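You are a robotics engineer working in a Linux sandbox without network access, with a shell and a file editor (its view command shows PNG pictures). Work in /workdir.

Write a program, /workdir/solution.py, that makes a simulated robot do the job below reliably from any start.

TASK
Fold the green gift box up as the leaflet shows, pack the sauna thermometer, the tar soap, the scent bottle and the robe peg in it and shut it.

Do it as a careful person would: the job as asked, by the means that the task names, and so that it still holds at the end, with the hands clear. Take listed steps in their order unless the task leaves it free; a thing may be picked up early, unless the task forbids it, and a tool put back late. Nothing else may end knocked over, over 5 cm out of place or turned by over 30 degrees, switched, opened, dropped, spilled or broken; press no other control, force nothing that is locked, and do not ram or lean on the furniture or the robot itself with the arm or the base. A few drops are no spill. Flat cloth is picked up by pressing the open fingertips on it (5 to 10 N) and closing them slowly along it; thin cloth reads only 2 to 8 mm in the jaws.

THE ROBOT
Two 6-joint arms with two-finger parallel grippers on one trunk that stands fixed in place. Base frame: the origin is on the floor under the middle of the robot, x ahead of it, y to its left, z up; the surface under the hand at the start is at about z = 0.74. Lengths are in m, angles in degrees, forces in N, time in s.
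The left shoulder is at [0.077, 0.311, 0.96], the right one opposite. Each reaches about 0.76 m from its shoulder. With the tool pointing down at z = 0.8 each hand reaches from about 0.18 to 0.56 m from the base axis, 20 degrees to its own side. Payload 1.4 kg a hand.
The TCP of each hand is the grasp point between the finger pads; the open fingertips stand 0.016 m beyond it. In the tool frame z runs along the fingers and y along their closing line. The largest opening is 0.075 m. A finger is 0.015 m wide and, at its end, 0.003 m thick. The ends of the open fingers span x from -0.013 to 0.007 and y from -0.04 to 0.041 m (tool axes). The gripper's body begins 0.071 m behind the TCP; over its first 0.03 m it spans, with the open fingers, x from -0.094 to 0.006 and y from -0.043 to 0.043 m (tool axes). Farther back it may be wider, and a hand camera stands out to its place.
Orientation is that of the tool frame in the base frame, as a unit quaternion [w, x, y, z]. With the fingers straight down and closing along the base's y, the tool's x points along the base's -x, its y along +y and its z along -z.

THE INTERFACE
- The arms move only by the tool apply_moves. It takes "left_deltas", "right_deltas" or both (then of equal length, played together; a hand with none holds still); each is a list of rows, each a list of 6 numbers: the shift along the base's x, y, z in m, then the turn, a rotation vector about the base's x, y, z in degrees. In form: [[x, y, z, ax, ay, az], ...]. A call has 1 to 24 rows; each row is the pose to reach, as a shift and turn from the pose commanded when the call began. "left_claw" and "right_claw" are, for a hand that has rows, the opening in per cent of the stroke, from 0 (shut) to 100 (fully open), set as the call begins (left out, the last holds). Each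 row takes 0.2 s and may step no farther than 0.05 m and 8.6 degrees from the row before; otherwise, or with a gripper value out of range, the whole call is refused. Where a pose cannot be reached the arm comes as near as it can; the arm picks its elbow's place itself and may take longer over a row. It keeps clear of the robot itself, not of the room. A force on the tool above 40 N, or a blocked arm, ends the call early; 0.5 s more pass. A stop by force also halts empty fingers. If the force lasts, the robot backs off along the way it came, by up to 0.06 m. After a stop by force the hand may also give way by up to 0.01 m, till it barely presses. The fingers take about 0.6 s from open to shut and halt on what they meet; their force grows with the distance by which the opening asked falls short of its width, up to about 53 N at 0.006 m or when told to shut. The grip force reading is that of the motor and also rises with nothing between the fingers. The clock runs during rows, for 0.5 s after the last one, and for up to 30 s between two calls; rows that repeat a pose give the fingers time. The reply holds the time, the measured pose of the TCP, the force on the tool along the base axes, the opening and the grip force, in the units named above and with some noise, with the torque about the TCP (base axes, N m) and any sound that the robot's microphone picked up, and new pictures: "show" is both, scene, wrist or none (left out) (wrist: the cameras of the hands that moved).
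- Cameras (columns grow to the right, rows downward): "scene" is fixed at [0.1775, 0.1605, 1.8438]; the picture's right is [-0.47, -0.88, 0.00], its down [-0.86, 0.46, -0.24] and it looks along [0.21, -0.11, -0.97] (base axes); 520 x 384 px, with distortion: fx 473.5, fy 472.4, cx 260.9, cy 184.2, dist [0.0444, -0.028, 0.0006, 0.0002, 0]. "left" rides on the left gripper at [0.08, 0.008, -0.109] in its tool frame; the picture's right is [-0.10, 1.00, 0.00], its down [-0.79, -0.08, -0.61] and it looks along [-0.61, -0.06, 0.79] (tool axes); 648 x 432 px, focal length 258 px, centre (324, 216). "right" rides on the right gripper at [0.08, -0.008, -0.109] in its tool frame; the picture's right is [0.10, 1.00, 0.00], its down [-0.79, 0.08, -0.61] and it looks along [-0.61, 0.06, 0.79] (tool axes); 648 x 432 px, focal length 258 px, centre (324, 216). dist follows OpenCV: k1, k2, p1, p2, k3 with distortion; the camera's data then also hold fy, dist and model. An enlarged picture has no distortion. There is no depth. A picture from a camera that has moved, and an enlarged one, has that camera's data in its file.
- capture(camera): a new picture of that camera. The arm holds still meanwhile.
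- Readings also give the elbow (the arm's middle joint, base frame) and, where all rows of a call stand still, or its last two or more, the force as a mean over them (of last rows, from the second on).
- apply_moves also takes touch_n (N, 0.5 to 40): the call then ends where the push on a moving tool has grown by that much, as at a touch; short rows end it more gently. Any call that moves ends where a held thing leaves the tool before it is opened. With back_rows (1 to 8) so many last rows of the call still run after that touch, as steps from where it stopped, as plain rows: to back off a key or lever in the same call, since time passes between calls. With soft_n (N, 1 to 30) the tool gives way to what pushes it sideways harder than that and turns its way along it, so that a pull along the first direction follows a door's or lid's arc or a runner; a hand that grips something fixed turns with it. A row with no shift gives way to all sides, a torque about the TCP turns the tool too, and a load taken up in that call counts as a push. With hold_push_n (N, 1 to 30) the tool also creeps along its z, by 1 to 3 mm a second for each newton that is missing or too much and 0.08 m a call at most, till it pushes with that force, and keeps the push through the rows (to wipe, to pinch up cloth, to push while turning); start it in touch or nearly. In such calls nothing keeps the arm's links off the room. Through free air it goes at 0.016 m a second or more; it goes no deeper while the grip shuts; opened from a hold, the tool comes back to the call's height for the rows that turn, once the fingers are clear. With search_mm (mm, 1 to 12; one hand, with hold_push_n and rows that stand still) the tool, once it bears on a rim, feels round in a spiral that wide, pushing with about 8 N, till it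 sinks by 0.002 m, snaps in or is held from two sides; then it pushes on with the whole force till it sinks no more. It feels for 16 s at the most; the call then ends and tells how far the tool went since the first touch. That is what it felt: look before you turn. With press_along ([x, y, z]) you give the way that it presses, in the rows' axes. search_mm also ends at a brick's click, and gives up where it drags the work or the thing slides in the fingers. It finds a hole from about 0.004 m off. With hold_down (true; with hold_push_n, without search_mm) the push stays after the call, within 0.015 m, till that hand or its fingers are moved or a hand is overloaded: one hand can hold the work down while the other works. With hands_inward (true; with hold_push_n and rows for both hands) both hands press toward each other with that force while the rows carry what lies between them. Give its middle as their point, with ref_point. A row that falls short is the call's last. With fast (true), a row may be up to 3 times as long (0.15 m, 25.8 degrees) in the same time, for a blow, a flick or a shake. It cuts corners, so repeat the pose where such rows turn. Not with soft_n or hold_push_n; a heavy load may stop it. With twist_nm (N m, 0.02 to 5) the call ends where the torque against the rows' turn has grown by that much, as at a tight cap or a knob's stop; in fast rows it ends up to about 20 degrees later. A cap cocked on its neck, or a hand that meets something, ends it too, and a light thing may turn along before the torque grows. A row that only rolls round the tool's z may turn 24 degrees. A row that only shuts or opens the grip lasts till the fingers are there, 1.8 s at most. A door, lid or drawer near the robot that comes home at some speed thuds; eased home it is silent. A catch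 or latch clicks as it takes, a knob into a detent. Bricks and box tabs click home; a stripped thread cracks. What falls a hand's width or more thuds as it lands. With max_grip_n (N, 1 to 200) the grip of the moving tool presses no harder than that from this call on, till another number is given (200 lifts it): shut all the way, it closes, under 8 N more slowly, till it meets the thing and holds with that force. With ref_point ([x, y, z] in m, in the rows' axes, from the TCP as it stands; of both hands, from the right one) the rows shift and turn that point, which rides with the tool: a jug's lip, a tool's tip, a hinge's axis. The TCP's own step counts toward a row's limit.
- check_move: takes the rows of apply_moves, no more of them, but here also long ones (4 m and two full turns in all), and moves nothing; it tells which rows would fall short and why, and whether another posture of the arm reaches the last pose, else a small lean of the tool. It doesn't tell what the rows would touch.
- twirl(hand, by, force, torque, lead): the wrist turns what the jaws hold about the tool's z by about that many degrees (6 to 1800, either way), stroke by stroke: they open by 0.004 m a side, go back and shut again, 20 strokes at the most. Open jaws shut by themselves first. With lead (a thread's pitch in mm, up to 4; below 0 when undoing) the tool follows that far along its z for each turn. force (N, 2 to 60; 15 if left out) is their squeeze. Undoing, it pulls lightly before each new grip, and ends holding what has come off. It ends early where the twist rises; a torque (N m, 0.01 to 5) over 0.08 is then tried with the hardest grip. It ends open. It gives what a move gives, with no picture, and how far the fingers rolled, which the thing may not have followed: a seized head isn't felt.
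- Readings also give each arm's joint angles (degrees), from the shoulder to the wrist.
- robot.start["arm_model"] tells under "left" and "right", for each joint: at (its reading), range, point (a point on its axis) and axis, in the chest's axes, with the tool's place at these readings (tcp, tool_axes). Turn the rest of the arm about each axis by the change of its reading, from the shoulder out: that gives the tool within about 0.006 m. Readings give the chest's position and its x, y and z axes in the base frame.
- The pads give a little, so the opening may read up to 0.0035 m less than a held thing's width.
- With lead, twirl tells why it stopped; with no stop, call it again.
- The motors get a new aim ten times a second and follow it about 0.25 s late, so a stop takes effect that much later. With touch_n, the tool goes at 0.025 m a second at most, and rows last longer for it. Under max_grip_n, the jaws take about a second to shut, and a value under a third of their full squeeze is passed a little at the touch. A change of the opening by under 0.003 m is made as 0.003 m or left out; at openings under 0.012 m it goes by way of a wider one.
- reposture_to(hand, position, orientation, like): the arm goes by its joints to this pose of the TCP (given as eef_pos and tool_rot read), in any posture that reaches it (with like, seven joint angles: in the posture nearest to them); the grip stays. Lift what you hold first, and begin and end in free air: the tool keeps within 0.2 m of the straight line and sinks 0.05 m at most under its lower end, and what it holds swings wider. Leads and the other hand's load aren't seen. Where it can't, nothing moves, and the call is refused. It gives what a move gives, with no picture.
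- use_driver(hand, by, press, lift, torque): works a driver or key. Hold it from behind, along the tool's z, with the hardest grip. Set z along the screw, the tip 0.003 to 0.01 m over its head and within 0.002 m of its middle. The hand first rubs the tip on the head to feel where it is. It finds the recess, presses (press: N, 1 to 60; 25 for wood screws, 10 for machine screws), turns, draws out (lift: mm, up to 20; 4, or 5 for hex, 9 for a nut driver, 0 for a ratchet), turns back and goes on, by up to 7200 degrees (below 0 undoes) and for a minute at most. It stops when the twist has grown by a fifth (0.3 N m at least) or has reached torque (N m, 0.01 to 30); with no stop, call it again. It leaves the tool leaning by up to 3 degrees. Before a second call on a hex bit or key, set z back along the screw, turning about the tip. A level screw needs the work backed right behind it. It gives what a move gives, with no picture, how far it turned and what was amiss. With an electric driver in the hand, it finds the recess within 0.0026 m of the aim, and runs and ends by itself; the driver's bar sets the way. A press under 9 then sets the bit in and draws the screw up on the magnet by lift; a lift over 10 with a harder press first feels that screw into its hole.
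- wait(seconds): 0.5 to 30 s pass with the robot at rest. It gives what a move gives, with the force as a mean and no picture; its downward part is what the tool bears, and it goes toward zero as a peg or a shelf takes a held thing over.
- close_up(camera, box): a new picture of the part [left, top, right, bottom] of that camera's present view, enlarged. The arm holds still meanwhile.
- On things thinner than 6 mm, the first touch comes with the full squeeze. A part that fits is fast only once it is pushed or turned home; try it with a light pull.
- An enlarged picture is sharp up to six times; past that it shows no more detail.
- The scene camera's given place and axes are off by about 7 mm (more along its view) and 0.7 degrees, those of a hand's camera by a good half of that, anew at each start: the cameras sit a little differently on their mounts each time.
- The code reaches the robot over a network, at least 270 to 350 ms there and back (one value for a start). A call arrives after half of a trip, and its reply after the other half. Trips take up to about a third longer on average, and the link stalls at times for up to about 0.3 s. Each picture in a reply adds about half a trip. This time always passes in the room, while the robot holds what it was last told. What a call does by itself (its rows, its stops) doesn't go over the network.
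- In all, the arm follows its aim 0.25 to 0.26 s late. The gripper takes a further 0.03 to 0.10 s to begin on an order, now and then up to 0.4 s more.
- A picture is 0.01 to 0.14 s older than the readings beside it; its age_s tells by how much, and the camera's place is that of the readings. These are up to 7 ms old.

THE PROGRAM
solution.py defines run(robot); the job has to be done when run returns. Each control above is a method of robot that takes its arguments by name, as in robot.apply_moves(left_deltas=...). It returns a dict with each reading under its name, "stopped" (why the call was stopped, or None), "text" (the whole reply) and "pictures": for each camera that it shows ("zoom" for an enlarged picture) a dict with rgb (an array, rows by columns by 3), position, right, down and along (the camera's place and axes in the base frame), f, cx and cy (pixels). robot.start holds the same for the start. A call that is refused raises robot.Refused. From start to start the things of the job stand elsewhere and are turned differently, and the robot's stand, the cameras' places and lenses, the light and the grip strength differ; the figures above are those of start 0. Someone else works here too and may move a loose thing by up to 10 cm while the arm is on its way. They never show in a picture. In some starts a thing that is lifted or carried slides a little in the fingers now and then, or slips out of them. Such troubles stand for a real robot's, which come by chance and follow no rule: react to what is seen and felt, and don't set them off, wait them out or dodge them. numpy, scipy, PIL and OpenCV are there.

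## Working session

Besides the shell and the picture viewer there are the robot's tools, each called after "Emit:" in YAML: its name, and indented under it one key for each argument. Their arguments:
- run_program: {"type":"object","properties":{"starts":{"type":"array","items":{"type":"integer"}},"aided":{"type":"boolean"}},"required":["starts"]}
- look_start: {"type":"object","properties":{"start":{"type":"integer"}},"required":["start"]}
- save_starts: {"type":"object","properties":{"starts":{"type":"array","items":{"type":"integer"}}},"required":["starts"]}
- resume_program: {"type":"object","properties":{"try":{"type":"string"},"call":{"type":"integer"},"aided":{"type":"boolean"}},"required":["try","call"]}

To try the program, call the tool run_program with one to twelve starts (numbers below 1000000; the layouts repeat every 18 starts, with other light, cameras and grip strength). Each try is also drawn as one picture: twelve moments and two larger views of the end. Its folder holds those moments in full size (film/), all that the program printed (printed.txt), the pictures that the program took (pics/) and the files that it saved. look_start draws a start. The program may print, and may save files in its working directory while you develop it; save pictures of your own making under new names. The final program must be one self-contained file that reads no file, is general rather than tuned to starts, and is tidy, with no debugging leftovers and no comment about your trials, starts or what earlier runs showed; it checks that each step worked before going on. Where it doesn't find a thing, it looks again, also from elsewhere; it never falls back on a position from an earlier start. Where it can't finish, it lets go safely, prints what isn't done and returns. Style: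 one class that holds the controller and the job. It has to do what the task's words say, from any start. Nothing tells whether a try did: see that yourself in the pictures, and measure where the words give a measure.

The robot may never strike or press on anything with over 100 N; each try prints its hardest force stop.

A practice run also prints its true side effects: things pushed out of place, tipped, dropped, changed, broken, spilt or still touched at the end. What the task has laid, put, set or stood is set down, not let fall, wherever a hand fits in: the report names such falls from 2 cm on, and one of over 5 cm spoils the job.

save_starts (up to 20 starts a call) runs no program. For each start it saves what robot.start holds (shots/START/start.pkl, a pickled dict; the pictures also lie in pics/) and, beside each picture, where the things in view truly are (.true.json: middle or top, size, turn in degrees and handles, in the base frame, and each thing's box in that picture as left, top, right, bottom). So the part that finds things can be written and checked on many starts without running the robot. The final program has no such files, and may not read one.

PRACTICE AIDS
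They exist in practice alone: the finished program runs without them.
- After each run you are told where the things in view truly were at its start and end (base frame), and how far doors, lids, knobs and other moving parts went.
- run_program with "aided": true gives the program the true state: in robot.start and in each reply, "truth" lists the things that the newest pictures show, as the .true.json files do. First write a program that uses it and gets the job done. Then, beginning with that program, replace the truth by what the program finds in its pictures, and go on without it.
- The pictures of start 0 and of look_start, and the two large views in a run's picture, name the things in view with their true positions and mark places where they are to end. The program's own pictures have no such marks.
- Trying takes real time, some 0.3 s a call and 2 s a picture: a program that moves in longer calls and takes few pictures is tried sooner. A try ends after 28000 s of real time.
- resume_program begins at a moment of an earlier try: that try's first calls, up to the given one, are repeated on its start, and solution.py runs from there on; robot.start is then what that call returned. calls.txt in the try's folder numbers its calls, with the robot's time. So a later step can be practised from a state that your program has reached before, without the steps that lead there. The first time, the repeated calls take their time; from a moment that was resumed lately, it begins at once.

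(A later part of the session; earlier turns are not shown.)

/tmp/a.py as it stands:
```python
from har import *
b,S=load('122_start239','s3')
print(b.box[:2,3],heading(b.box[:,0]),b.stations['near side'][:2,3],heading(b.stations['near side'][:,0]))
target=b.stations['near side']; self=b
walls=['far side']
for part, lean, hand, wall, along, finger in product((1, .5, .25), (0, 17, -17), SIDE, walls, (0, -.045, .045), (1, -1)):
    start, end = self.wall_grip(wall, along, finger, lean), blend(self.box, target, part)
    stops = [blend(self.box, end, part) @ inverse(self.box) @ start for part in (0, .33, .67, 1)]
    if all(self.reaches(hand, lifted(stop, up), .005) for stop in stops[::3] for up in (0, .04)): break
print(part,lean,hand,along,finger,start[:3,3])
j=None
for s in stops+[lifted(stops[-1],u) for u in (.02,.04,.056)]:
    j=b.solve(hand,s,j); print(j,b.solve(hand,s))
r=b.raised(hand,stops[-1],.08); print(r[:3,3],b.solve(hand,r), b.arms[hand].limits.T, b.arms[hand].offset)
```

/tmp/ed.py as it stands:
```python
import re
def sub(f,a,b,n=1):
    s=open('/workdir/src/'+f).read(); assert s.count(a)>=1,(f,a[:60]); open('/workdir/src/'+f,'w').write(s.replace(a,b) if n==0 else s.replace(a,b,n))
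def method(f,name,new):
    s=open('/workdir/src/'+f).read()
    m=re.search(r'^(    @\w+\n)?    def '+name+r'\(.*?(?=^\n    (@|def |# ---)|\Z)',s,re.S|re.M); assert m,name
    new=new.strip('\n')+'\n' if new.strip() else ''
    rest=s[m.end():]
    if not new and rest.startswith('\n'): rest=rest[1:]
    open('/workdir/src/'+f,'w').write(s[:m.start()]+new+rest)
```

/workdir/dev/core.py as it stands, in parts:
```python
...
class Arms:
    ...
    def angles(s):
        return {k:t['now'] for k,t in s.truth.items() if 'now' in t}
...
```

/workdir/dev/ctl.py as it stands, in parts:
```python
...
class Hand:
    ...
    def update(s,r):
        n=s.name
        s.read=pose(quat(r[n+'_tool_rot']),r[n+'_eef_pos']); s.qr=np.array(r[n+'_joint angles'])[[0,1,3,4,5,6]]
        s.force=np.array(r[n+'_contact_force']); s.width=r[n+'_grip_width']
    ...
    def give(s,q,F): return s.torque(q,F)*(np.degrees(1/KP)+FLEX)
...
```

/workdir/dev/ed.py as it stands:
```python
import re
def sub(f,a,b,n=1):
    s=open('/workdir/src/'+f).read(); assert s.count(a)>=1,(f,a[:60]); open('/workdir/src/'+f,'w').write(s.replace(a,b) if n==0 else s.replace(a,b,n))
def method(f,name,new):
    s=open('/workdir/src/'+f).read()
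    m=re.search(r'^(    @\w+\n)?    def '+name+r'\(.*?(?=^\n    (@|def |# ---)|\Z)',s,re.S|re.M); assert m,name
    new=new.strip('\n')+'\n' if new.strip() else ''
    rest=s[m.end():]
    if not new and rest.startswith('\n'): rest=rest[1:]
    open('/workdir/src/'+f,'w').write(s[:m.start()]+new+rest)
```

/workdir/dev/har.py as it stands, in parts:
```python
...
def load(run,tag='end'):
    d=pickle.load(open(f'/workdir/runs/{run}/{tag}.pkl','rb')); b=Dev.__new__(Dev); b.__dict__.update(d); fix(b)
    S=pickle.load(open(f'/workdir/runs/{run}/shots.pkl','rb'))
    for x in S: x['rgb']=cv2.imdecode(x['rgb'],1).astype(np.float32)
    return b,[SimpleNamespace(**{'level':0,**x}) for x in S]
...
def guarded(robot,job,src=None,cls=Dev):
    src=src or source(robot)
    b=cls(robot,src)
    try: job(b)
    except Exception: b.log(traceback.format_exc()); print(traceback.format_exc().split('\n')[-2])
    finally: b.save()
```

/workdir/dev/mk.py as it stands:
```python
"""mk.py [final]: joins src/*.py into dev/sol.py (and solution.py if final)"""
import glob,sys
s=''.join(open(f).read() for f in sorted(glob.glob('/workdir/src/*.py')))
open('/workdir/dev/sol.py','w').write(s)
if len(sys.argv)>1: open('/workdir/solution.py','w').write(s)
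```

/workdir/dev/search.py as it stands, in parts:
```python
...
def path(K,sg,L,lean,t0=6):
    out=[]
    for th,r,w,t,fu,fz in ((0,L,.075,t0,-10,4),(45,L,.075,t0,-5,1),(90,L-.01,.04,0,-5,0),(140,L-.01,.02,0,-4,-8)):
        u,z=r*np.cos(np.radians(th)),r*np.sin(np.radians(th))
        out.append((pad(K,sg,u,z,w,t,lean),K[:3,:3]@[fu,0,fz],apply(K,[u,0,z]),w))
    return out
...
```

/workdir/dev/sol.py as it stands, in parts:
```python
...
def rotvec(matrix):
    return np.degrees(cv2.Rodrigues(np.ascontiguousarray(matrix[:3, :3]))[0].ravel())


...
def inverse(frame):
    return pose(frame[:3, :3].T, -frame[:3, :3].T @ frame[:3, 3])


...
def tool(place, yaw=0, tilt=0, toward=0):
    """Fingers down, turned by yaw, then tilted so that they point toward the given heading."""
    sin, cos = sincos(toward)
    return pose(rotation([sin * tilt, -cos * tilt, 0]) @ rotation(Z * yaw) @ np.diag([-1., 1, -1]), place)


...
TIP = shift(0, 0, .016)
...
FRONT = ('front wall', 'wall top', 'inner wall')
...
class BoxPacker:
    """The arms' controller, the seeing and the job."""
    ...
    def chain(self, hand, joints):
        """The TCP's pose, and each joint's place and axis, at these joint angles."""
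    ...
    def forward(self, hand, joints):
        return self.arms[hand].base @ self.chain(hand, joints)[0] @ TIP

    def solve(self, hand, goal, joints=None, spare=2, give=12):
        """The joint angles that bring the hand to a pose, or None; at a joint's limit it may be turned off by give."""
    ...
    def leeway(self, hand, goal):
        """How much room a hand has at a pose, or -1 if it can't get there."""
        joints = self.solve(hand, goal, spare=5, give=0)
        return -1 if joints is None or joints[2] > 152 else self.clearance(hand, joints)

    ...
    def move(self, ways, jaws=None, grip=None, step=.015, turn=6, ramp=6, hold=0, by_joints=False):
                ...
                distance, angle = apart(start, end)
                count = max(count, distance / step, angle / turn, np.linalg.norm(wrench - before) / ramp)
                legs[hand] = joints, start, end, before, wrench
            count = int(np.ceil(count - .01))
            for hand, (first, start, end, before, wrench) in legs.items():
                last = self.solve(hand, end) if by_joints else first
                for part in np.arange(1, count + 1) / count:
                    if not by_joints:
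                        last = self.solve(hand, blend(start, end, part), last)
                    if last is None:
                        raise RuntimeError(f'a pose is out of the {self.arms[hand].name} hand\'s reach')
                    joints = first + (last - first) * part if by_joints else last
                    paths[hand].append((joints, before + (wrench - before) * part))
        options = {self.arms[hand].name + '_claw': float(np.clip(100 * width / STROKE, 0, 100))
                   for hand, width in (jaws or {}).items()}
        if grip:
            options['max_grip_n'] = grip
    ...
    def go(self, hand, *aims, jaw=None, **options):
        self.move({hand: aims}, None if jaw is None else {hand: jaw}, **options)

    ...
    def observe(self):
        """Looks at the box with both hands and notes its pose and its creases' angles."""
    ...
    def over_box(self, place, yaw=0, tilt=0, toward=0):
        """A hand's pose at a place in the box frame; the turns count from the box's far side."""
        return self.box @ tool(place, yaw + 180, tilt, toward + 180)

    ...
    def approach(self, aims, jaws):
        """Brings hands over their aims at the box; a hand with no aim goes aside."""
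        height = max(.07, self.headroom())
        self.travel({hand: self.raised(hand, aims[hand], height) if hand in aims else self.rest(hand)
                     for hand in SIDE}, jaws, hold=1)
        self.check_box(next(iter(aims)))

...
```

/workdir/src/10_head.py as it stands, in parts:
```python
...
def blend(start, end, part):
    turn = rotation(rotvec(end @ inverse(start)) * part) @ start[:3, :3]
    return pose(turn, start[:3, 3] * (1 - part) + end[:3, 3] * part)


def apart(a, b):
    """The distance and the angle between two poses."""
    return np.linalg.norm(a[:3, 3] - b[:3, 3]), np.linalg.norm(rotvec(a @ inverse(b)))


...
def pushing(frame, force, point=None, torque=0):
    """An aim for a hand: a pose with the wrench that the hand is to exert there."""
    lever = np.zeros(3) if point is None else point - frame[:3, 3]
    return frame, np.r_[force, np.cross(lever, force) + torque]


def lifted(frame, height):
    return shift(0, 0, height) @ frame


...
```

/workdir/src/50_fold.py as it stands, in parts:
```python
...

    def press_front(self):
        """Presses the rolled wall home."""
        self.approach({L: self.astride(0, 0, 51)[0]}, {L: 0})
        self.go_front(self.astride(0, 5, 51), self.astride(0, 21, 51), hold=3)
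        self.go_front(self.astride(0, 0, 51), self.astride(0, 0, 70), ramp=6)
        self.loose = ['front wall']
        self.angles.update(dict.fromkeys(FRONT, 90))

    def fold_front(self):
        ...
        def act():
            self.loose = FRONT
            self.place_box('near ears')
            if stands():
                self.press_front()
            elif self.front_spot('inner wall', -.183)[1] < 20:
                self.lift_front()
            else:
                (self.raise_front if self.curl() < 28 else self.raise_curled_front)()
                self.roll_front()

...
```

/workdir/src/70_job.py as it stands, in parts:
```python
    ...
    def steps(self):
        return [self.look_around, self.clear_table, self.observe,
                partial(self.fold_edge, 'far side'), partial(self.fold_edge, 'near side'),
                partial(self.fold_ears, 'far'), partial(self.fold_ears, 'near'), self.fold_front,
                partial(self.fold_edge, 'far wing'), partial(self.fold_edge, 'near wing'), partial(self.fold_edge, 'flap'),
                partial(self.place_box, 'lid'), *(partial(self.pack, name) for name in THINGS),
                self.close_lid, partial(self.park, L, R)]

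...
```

```bash
cd /workdir; cat >> /tmp/a.py <<'E'
import inspect
j=b.solve(hand,stops[-1]); st=b.forward(hand,j)
for part in (1/3,2/3,1):
    g=blend(st,r,part); k=b.solve(hand,g,j); print(part,k, None if k is None else apart(b.forward(hand,k),g))
    if k is not None: j=k
for up in (.05,.06,.07,.08,.09,.1):
    g=lifted(stops[-1],up); k=b.solve(hand,g); k2=b.solve(hand,g,j); print(up,*[None if x is None else np.round(apart(b.forward(hand,x),g),4) for x in (k,k2)])
E
tools/py /tmp/a.py | tail -9
```

```text
0.3333333333333333 [ 36.7016  68.3667  39.2166  72.4091  89.9954 -60.2709] ((1.839808985935483e-07), (0.0018097194101372505))
0.6666666666666666 [ 36.7016  68.0421  35.6132  76.3373  89.9954 -60.2709] ((1.999347415335358e-07), (0.001922904859636322))
1 None None
0.05 [0.     0.0112] [0.    0.009]
0.06 [0.0001 0.5287] [0.0001 0.5284]
0.07 [0.0132 1.5931] [0.0132 1.5931]
0.08 [0.0203 2.492 ] None
0.09 None None
0.1 None None
```

```bash
cd /workdir; cp dev/sol.py /tmp/sol_old.py; cat > /tmp/e.py <<'E'
from ed import *
method('20_arms.py','solve','''    def solve(self, hand, goal, joints=None, spare=2, give=(.002, 12)):
        """The joint angles that bring the hand to a pose, or None; at a joint's limit it may be off by give."""
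        arm = self.arms[hand]
        goal = inverse(arm.base) @ goal
        low, high = (arm.limits + arm.offset[:, None] + [spare, -spare]).T
        joints, step = arm.home if joints is None else joints, np.zeros(6)
        for _ in range(40):
            joints = np.clip(joints + step, low, high)
            tcp, points, axes = self.chain(hand, joints)
            tip = tcp @ TIP
            error = np.r_[goal[:3, 3] - tip[:3, 3], .04 * np.radians(rotvec(goal @ inverse(tip)))]
            slopes = np.c_[np.cross(axes, tip[:3, 3] - points), .04 * axes]
            while True:
                step = np.degrees(np.linalg.solve(slopes @ slopes.T + 5e-5 * np.eye(6), slopes @ error))
                blocked = (step > 0) & (joints >= high) | (step < 0) & (joints <= low)
                if not blocked.any():
                    break
                slopes[blocked] = 0
            if np.abs(step).max() < .005:
                break
            step *= min(1, 20 / np.abs(step).max())
        return joints if np.less(apart(tip, goal), give).all() else None
''')
sub('20_arms.py',"spare=5, give=0)","spare=5, give=(.002, .1))")
sub('20_arms.py',"last = self.solve(hand, blend(start, end, part), last)","last = self.solve(hand, blend(start, end, part), last, give=(.004, 15))")
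E
tools/py /tmp/e.py; python3 dev/mk.py; tools/py /tmp/a.py | tail -9; cat > /tmp/b.py <<'E'
from har import *
sys.path.insert(0,'/tmp'); import sol_old
b,S=load('122_start239','s3'); r=np.random.default_rng(0); n=np.zeros((2,2),int); t=[0,0]; bad=[0,0]
for i in range(2000):
    g=tool([r.uniform(.15,.55),r.uniform(-.1,.6),r.uniform(.74,.95)],r.uniform(-140,90),r.uniform(0,50),r.uniform(0,360)); o=[]
    for k,f in enumerate((sol_old.BoxPacker.solve,BoxPacker.solve)):
        t0=time.time(); j=f(b,L,g); t[k]+=time.time()-t0; o.append(j is not None)
        if j is not None and apart(b.forward(L,j),g)[0]>.0021: bad[k]+=1
    n[int(o[0]),int(o[1])]+=1
print(n,t,bad)
E
tools/py /tmp/b.py; cat tools/smk | cut -c1-250; sed -n 1,200p dev/gaps.py | cut -c1-220
```

```text
0.3333333333333333 [ 36.7016  68.3667  39.2166  72.4091  89.9954 -60.2709] ((1.839808985935483e-07), (0.0018097194101372505))
0.6666666666666666 [ 36.7016  68.0421  35.6132  76.3373  89.9954 -60.2709] ((1.999347415335358e-07), (0.001922904859636322))
1 [ 36.7077  67.5416  32.3301  79.8115  90.0068 -60.3131] ((4.0220182059018006e-05), (0.31565354904840714))
0.05 [0.     0.0112] [0.     0.0087]
0.06 [0.0001 0.5287] [0.0001 0.5252]
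0.07 [0.0001 1.0931] [0.0001 1.0931]
0.08 [0.0002 1.7042] [0.0002 1.7043]
0.09 [0.0003 2.3625] [0.0003 2.3625]
0.1 [0.0004 3.0673] [0.0004 3.0679]
[[438 94]
 [18 1450]] [2.438256025314331, 1.8372461795806885] [16, 0]
#!/bin/bash
cd /workdir; printf '%s\n' "$@" | xargs -P2 -I{} sh -c 'tools/py dev/smk.py {} > /tmp/smk_{} 2>&1'; for r in "$@"; do sed 's/np.float64//g; s/[()]//g' /tmp/smk_$r | grep -v '^  File\|^    ' | uniq | cut -c1-260; done
import sys; sys.path.insert(0,'/workdir/dev')
from har import *
def cmdq(b,h,q,w):
    t,sag=b.loads(h,q,w); return q-b.arms[h].offset+t*(MOTOR_GIVE+GEAR_GIVE)-sag
def gap(b,ql,qr):
    A,B=b.body(L,ql),b.body(R,qr)
    d=np.linalg.norm(A[:,None,:3]-B[:,:3],axis=2)-A[:,None,3]-B[:,3]; i,j=np.unravel_index(d.argmin(),d.shape); return d.min(),i,j
class Dry(Dev):
    """runs actions without the robot, noting the least gaps"""
    def log(s,*a): pass
    def send(s,paths,options):
        for pts in zip(*paths.values()):
            for h,(q,w) in zip(paths,pts): s.arms[h].joints=q; s.arms[h].wrench=w
            real={h:a.joints for h,a in s.arms.items()}; cmd={h:cmdq(s,h,a.joints,a.wrench) for h,a in s.arms.items()}
            s.rows.append((real,cmd,where()))
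        for h,a in s.arms.items():
            if a.name+'_claw' in options: a.width=max(s.held,options[a.name+'_claw']/100*STROKE)
    def tip(s,h): return s.goal(h)
    def wait(s,t): pass
    def check_box(s,*h): pass
    def look_at(s,*a): pass
    def anchor(s,h): pass
    def note(s,t): print('  TROUBLE',t,'>'.join(f'{f.name}:{f.lineno}' for f in traceback.extract_tb(t.__traceback__)))
    def approach(s,*a,**k): BoxPacker.approach(s,*a,**k)
    def carry(s,name,hand,*a):
        s.held=THINGS[name].width; BoxPacker.carry(s,name,hand,*a); s.held=0
    held=0
    def trace(s,t): pass
    def measure(s,*p): pass
    def photo(s,*h): pass
    def slip(s,*a): return np.zeros(3)
    def report(s,by=lambda w:w.split('>')[0]):
        o={}
        for real,cmd,w in s.rows:
            v=[gap(s,real[L],real[R])[0],gap(s,cmd[L],cmd[R])[0],*(s.clearance(h,real[h]) for h in (L,R)),*(s.clearance(h,cmd[h]) for h in (L,R))]
            o[by(w)]=np.minimum(o.get(by(w),9),v)
        return o
def dry(run,tag):
    b=Dry.__new__(Dry); b.__dict__.update(pickle.load(open(f'/workdir/runs/{run}/{tag}.pkl','rb'))); fix(b); b.rows=[]; b.reply['text']=''; return b
def box_points(angles,skip=()):
    F=panel_frames(angles); P=[]
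    for n,(k,p) in enumerate(PANELS.items()):
        if k in skip: continue
        q=apply(F[k],RIM[RIM_PANEL==n]+Z*CARD/2); P.append(q[q[:,2]>.008])
    return np.vstack(P)
def shut_spheres(width):
    S=SPHERES.copy(); n=np.sum(S[:,2]>-.07); S[:n,1]-=np.sign(S[:n,1])*(.075-width)/2; return S
def box_gap(b,T,P,width=0):
    S=shut_spheres(width); c=apply(inverse(b.box)@T,S[:,:3])
    return (np.linalg.norm(c[:,None]-P,axis=2)-S[:,3:]).min() if len(P) else 1
def holder_search(b,name,station,angles,xs,ys,top=8,force=None):
    rec=EDGES[name]; h=rec.sweep[0]; o=OTHER[h]; b.box=b.stations[station]; b.angles.update(angles); b.angles[name]=13; b.rows=[]
    b.sweep(name,160); rows=[r for r in b.rows if r[2].count('>')==1 and 'step' in r[2]]
    rows=[rows[i] for i in np.linspace(0,len(rows)-1,14).astype(int)]
    bodies=[(b.body(h,r[0][h]),b.body(h,r[1][h]),np.abs(r[1][o]-r[0][o]).max()) for r in rows]; mx=max(x[2] for x in bodies)
    P=box_points(b.angles,(name,)); out=[]
    cands=[(rec.spot,rec.hold)]+[((x,y),(yaw,tilt,yaw+tw)) for x in xs for y in ys for yaw in range(-75,136,15) for tilt in (15,27,38) for tw in (-90,-45,0,45,90,135,180,225)]
    for k,(spot,hold) in enumerate(cands):
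        if o==L: pass
        T=tool(apply(b.box,[*spot,CARD]),*hold); bg=box_gap(b,T,P)
        if k and bg<.006: continue
        c=apply(T,SPHERES[:,:3]); low=(c[:,2]-SPHERES[:,3])[SPHERES[:,2]<-.07].min()-TABLE
        if k and low<.02: continue
        q=b.solve(o,T,spare=8)
        if q is None: continue
        dq=cmdq(b,o,q,np.r_[0,0,-rec.force,0,0,0])-q; g=[]
        if np.abs(dq).max()>20 or ((q+dq<b.arms[o].limits[:,0]+3)|(q+dq>b.arms[o].limits[:,1]-3)).any(): continue
        A=b.body(o,q)
        def d(A,B): return (np.linalg.norm(A[:,None,:3]-B[:,:3],axis=2)-A[:,None,3]-B[:,3]).min()
        for real,cmd,f in bodies: g.append(min(d(A,real),d(b.body(o,q+dq*f/mx),cmd)))
        cl=min(b.clearance(o,q),b.clearance(o,q+dq)+.01)
        out.append((round(min(min(g),cl,bg+.01,.03)*1000-np.abs(dq[3:]).max()*.5,1),spot,hold,'gap',round(min(g)*1000),'box',round(bg*1000),'cl',round(cl*1000),'dq',dq.round()))
    print(name,'now',out[0])
    for e in sorted(out[1:],key=lambda e:-e[0])[:top]: print(e)

def smoke(run,tag,limit=.012):
    b=dry(run,tag); b.stations={n:b.plan_station(n) for n in STATIONS}; print('==',run,{k:(*v[:2,3].round(3),round(heading(v[:,0]))) for k,v in b.stations.items()})
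    sl=b.slide_blank
    def slide(t): sl(t); b.box=blend(b.box,t,1) if apart(b.box,t)[0]<.05 else b.box
    b.slide_blank=slide
    for i,step in enumerate(b.steps()):
        if i<b.step: continue
        b.rows=[]
        try: step()
        except Exception as e: print('  step',i,'FAILED',traceback.format_exc()[-600:]); break
        b.rows=b.rows[::2]
        for k,v in b.report(lambda w:'>'.join([x for x in w.split('>') if not x.startswith(('achieve','lam','<lam',':','fold_edge','fold:','fold_ears','act','step','travel','close_lid','fold_front','place_box')) and x an
            if v.min()<limit: print('  step',i,k,(v*1000).round())
```

```bash
cd /workdir; cat > /tmp/e.py <<'E'
from ed import *
method('50_fold.py','press_front','''    def press_front(self):
        """Presses the rolled wall home and its top level, with the fingertips across it."""
        top = self.over_box([0, -.078, .051], -90)
        self.approach({L: top}, {L: 0})
        self.go(L, lifted(top, .005), pushing(top, -5 * Z), pushing(top, -21 * Z), ramp=3, hold=3)
        self.go(L, top, lifted(top, .03))
''')
sub('50_fold.py',"""                self.press_front()
""","""                self.press_front()
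                self.loose = ['front wall']
                self.angles.update(dict.fromkeys(FRONT, 90))
""")
sub('70_job.py',"self.close_lid, partial","self.close_lid, self.press_front, partial")
E
tools/py /tmp/e.py; python3 dev/mk.py; cat > solution.py <<'E'
import sys; sys.path.insert(0,'/workdir/dev')
from har import *
def job(b):
    b.watch=FRONT+('lid','flap','back wall'); b.press_front(); b.observe()
def run(robot): guarded(robot, job)
E
```

```text
(no output)
```

Emit:
resume_program:
  try: "122_start233"
  call: 596
  aided: true

```text
start 233: the program ran to its end; ended at 1468 s after 7 calls; force stops 0; side effects: none; picture: runs/123_start233/film.png
truly, at the start (base frame, m): green gift box middle [0.257, 0.26, 0.741], turned -121.0 degrees; green gift box inside top [0.258, 0.259, 0.743], turned -121.0 degrees; tar soap middle [0.196, 0.553, 0.752], turned -101.0 degrees; scent bottle middle [0.358, -0.057, 0.752], turned 43.0 degrees; robe peg middle [0.501, -0.034, 0.755], turned 138.0 degrees; leaflet middle [0.483, 0.5, 0.873], turned -47.0 degrees; green gift box left front ear middle [0.229, 0.423, 0.741], turned to -0.0 degrees (shut 90.0, open 0.0); green gift box left side middle [0.321, 0.368, 0.741], turned to 0.0 degrees (shut 90.0, open 0.0); green gift box left back ear middle [0.412, 0.314, 0.741], turned to 0.0 degrees (shut 90.0, open 0.0); green gift box front wall middle [0.166, 0.314, 0.741], turned to -0.0 degrees (shut 90.0, open 0.0); green gift box wall top middle [0.143, 0.328, 0.741], turned to -0.0 degrees (shut 90.0, open 0.0); green gift box inner wall middle [0.119, 0.342, 0.741], turned to -0.0 degrees (shut 90.0, open 0.0); green gift box back wall middle [0.348, 0.206, 0.741], turned to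 -0.0 degrees (shut 90.0, open 0.0); green gift box left lid wing middle [0.496, 0.252, 0.741], turned to 0.0 degrees (shut 90.0, open 0.0); green gift box right side middle [0.193, 0.152, 0.741], turned to 0.0 degrees (shut 90.0, open 0.0); green gift box lid middle [0.434, 0.155, 0.741], turned to 0.0 degrees (shut 90.0, open 0.0)
truly, at the end (base frame, m): green gift box wall top middle [0.345, 0.081, 0.79], turned to 87.3 degrees (shut 90.0, open 0.0); green gift box front wall middle [0.345, 0.084, 0.766], turned to 89.4 degrees (shut 90.0, open 0.0); green gift box inner wall middle [0.345, 0.077, 0.766], turned to 91.9 degrees (shut 90.0, open 0.0); green gift box lid flap middle [0.345, 0.073, 0.767], turned to 86.2 degrees (shut 90.0, open 0.0); green gift box lid middle [0.345, -0.005, 0.788], turned to 93.5 degrees (shut 90.0, open 0.0); green gift box right side middle [0.244, 0.002, 0.766], turned to 90.6 degrees (shut 90.0, open 0.0); green gift box left lid wing middle [0.439, -0.002, 0.77], turned to 99.8 degrees (shut 90.0, open 0.0); green gift box left side middle [0.446, 0.003, 0.766], turned to 91.5 degrees (shut 90.0, open 0.0); green gift box back wall middle [0.345, -0.08, 0.766], turned to 87.5 degrees (shut 90.0, open 0.0); leaflet middle [0.483, 0.5, 0.873], turned -47.0 degrees
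truly, parts that move: green gift box left front ear turns from 90 (shut) to 0 (open) degrees: -0 at the start, -74.8 to 162.9 on the way, 89.6 at the end; green gift box left side turns from 90 (shut) to 0 (open) degrees: 0 at the start, 0 to 159.8 on the way, 91.5 at the end; green gift box left back ear turns from 90 (shut) to 0 (open) degrees: 0 at the start, -74.8 to 160 on the way, 89.5 at the end; green gift box front wall turns from 90 (shut) to 0 (open) degrees: -0 at the start, -0.9 to 90.6 on the way, 89.4 at the end; green gift box wall top turns from 90 (shut) to 0 (open) degrees: -0 at the start, -0.3 to 88.6 on the way, 87.3 at the end; green gift box inner wall turns from 90 (shut) to 0 (open) degrees: -0 at the start, -0.2 to 116.9 on the way, 91.9 at the end; green gift box back wall turns from 90 (shut) to 0 (open) degrees: -0 at the start, -1.5 to 90.5 on the way, 87.5 at the end; green gift box left lid wing turns from 90 (shut) to 0 (open) degrees: 0 at the start, 0 to 172 on the way, 99.8 at the end
```

```bash
cd /workdir; tools/wl 123_start233 200 700
```

```text
599 pres35 front=90 wt=89 iw=92 bw=88 lid=94 flap=85 b[0 -4] l[3 -1 2]w0F25
600 pres36 front=89 wt=87 iw=92 bw=88 lid=94 flap=86 b[0 -4] l[1 0 1]w0F2
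603 1467s] seen 0.352,0.007,181 e0,4,0.2 
603 1467s] MARK end
```

```bash
cd /workdir && ls && wc -l src/*.py && cat solution.py && cat dev/mk.py
```

```text
bak
dev
pics
runs
shots
solution.py
src
start0
tools
view
   368 src/10_head.py
   332 src/20_arms.py
   357 src/30_see.py
    93 src/35_things.py
   288 src/40_handle.py
   318 src/50_fold.py
    94 src/60_lid.py
    77 src/70_job.py
     4 src/90_run.py
  1931 total
import sys; sys.path.insert(0,'/workdir/dev')
from har import *
def job(b):
    b.watch=FRONT+('lid','flap','back wall'); b.press_front(); b.observe()
def run(robot): guarded(robot, job)
"""mk.py [final]: joins src/*.py into dev/sol.py (and solution.py if final)"""
import glob,sys
s=''.join(open(f).read() for f in sorted(glob.glob('/workdir/src/*.py')))
open('/workdir/dev/sol.py','w').write(s)
if len(sys.argv)>1: open('/workdir/solution.py','w').write(s)
```

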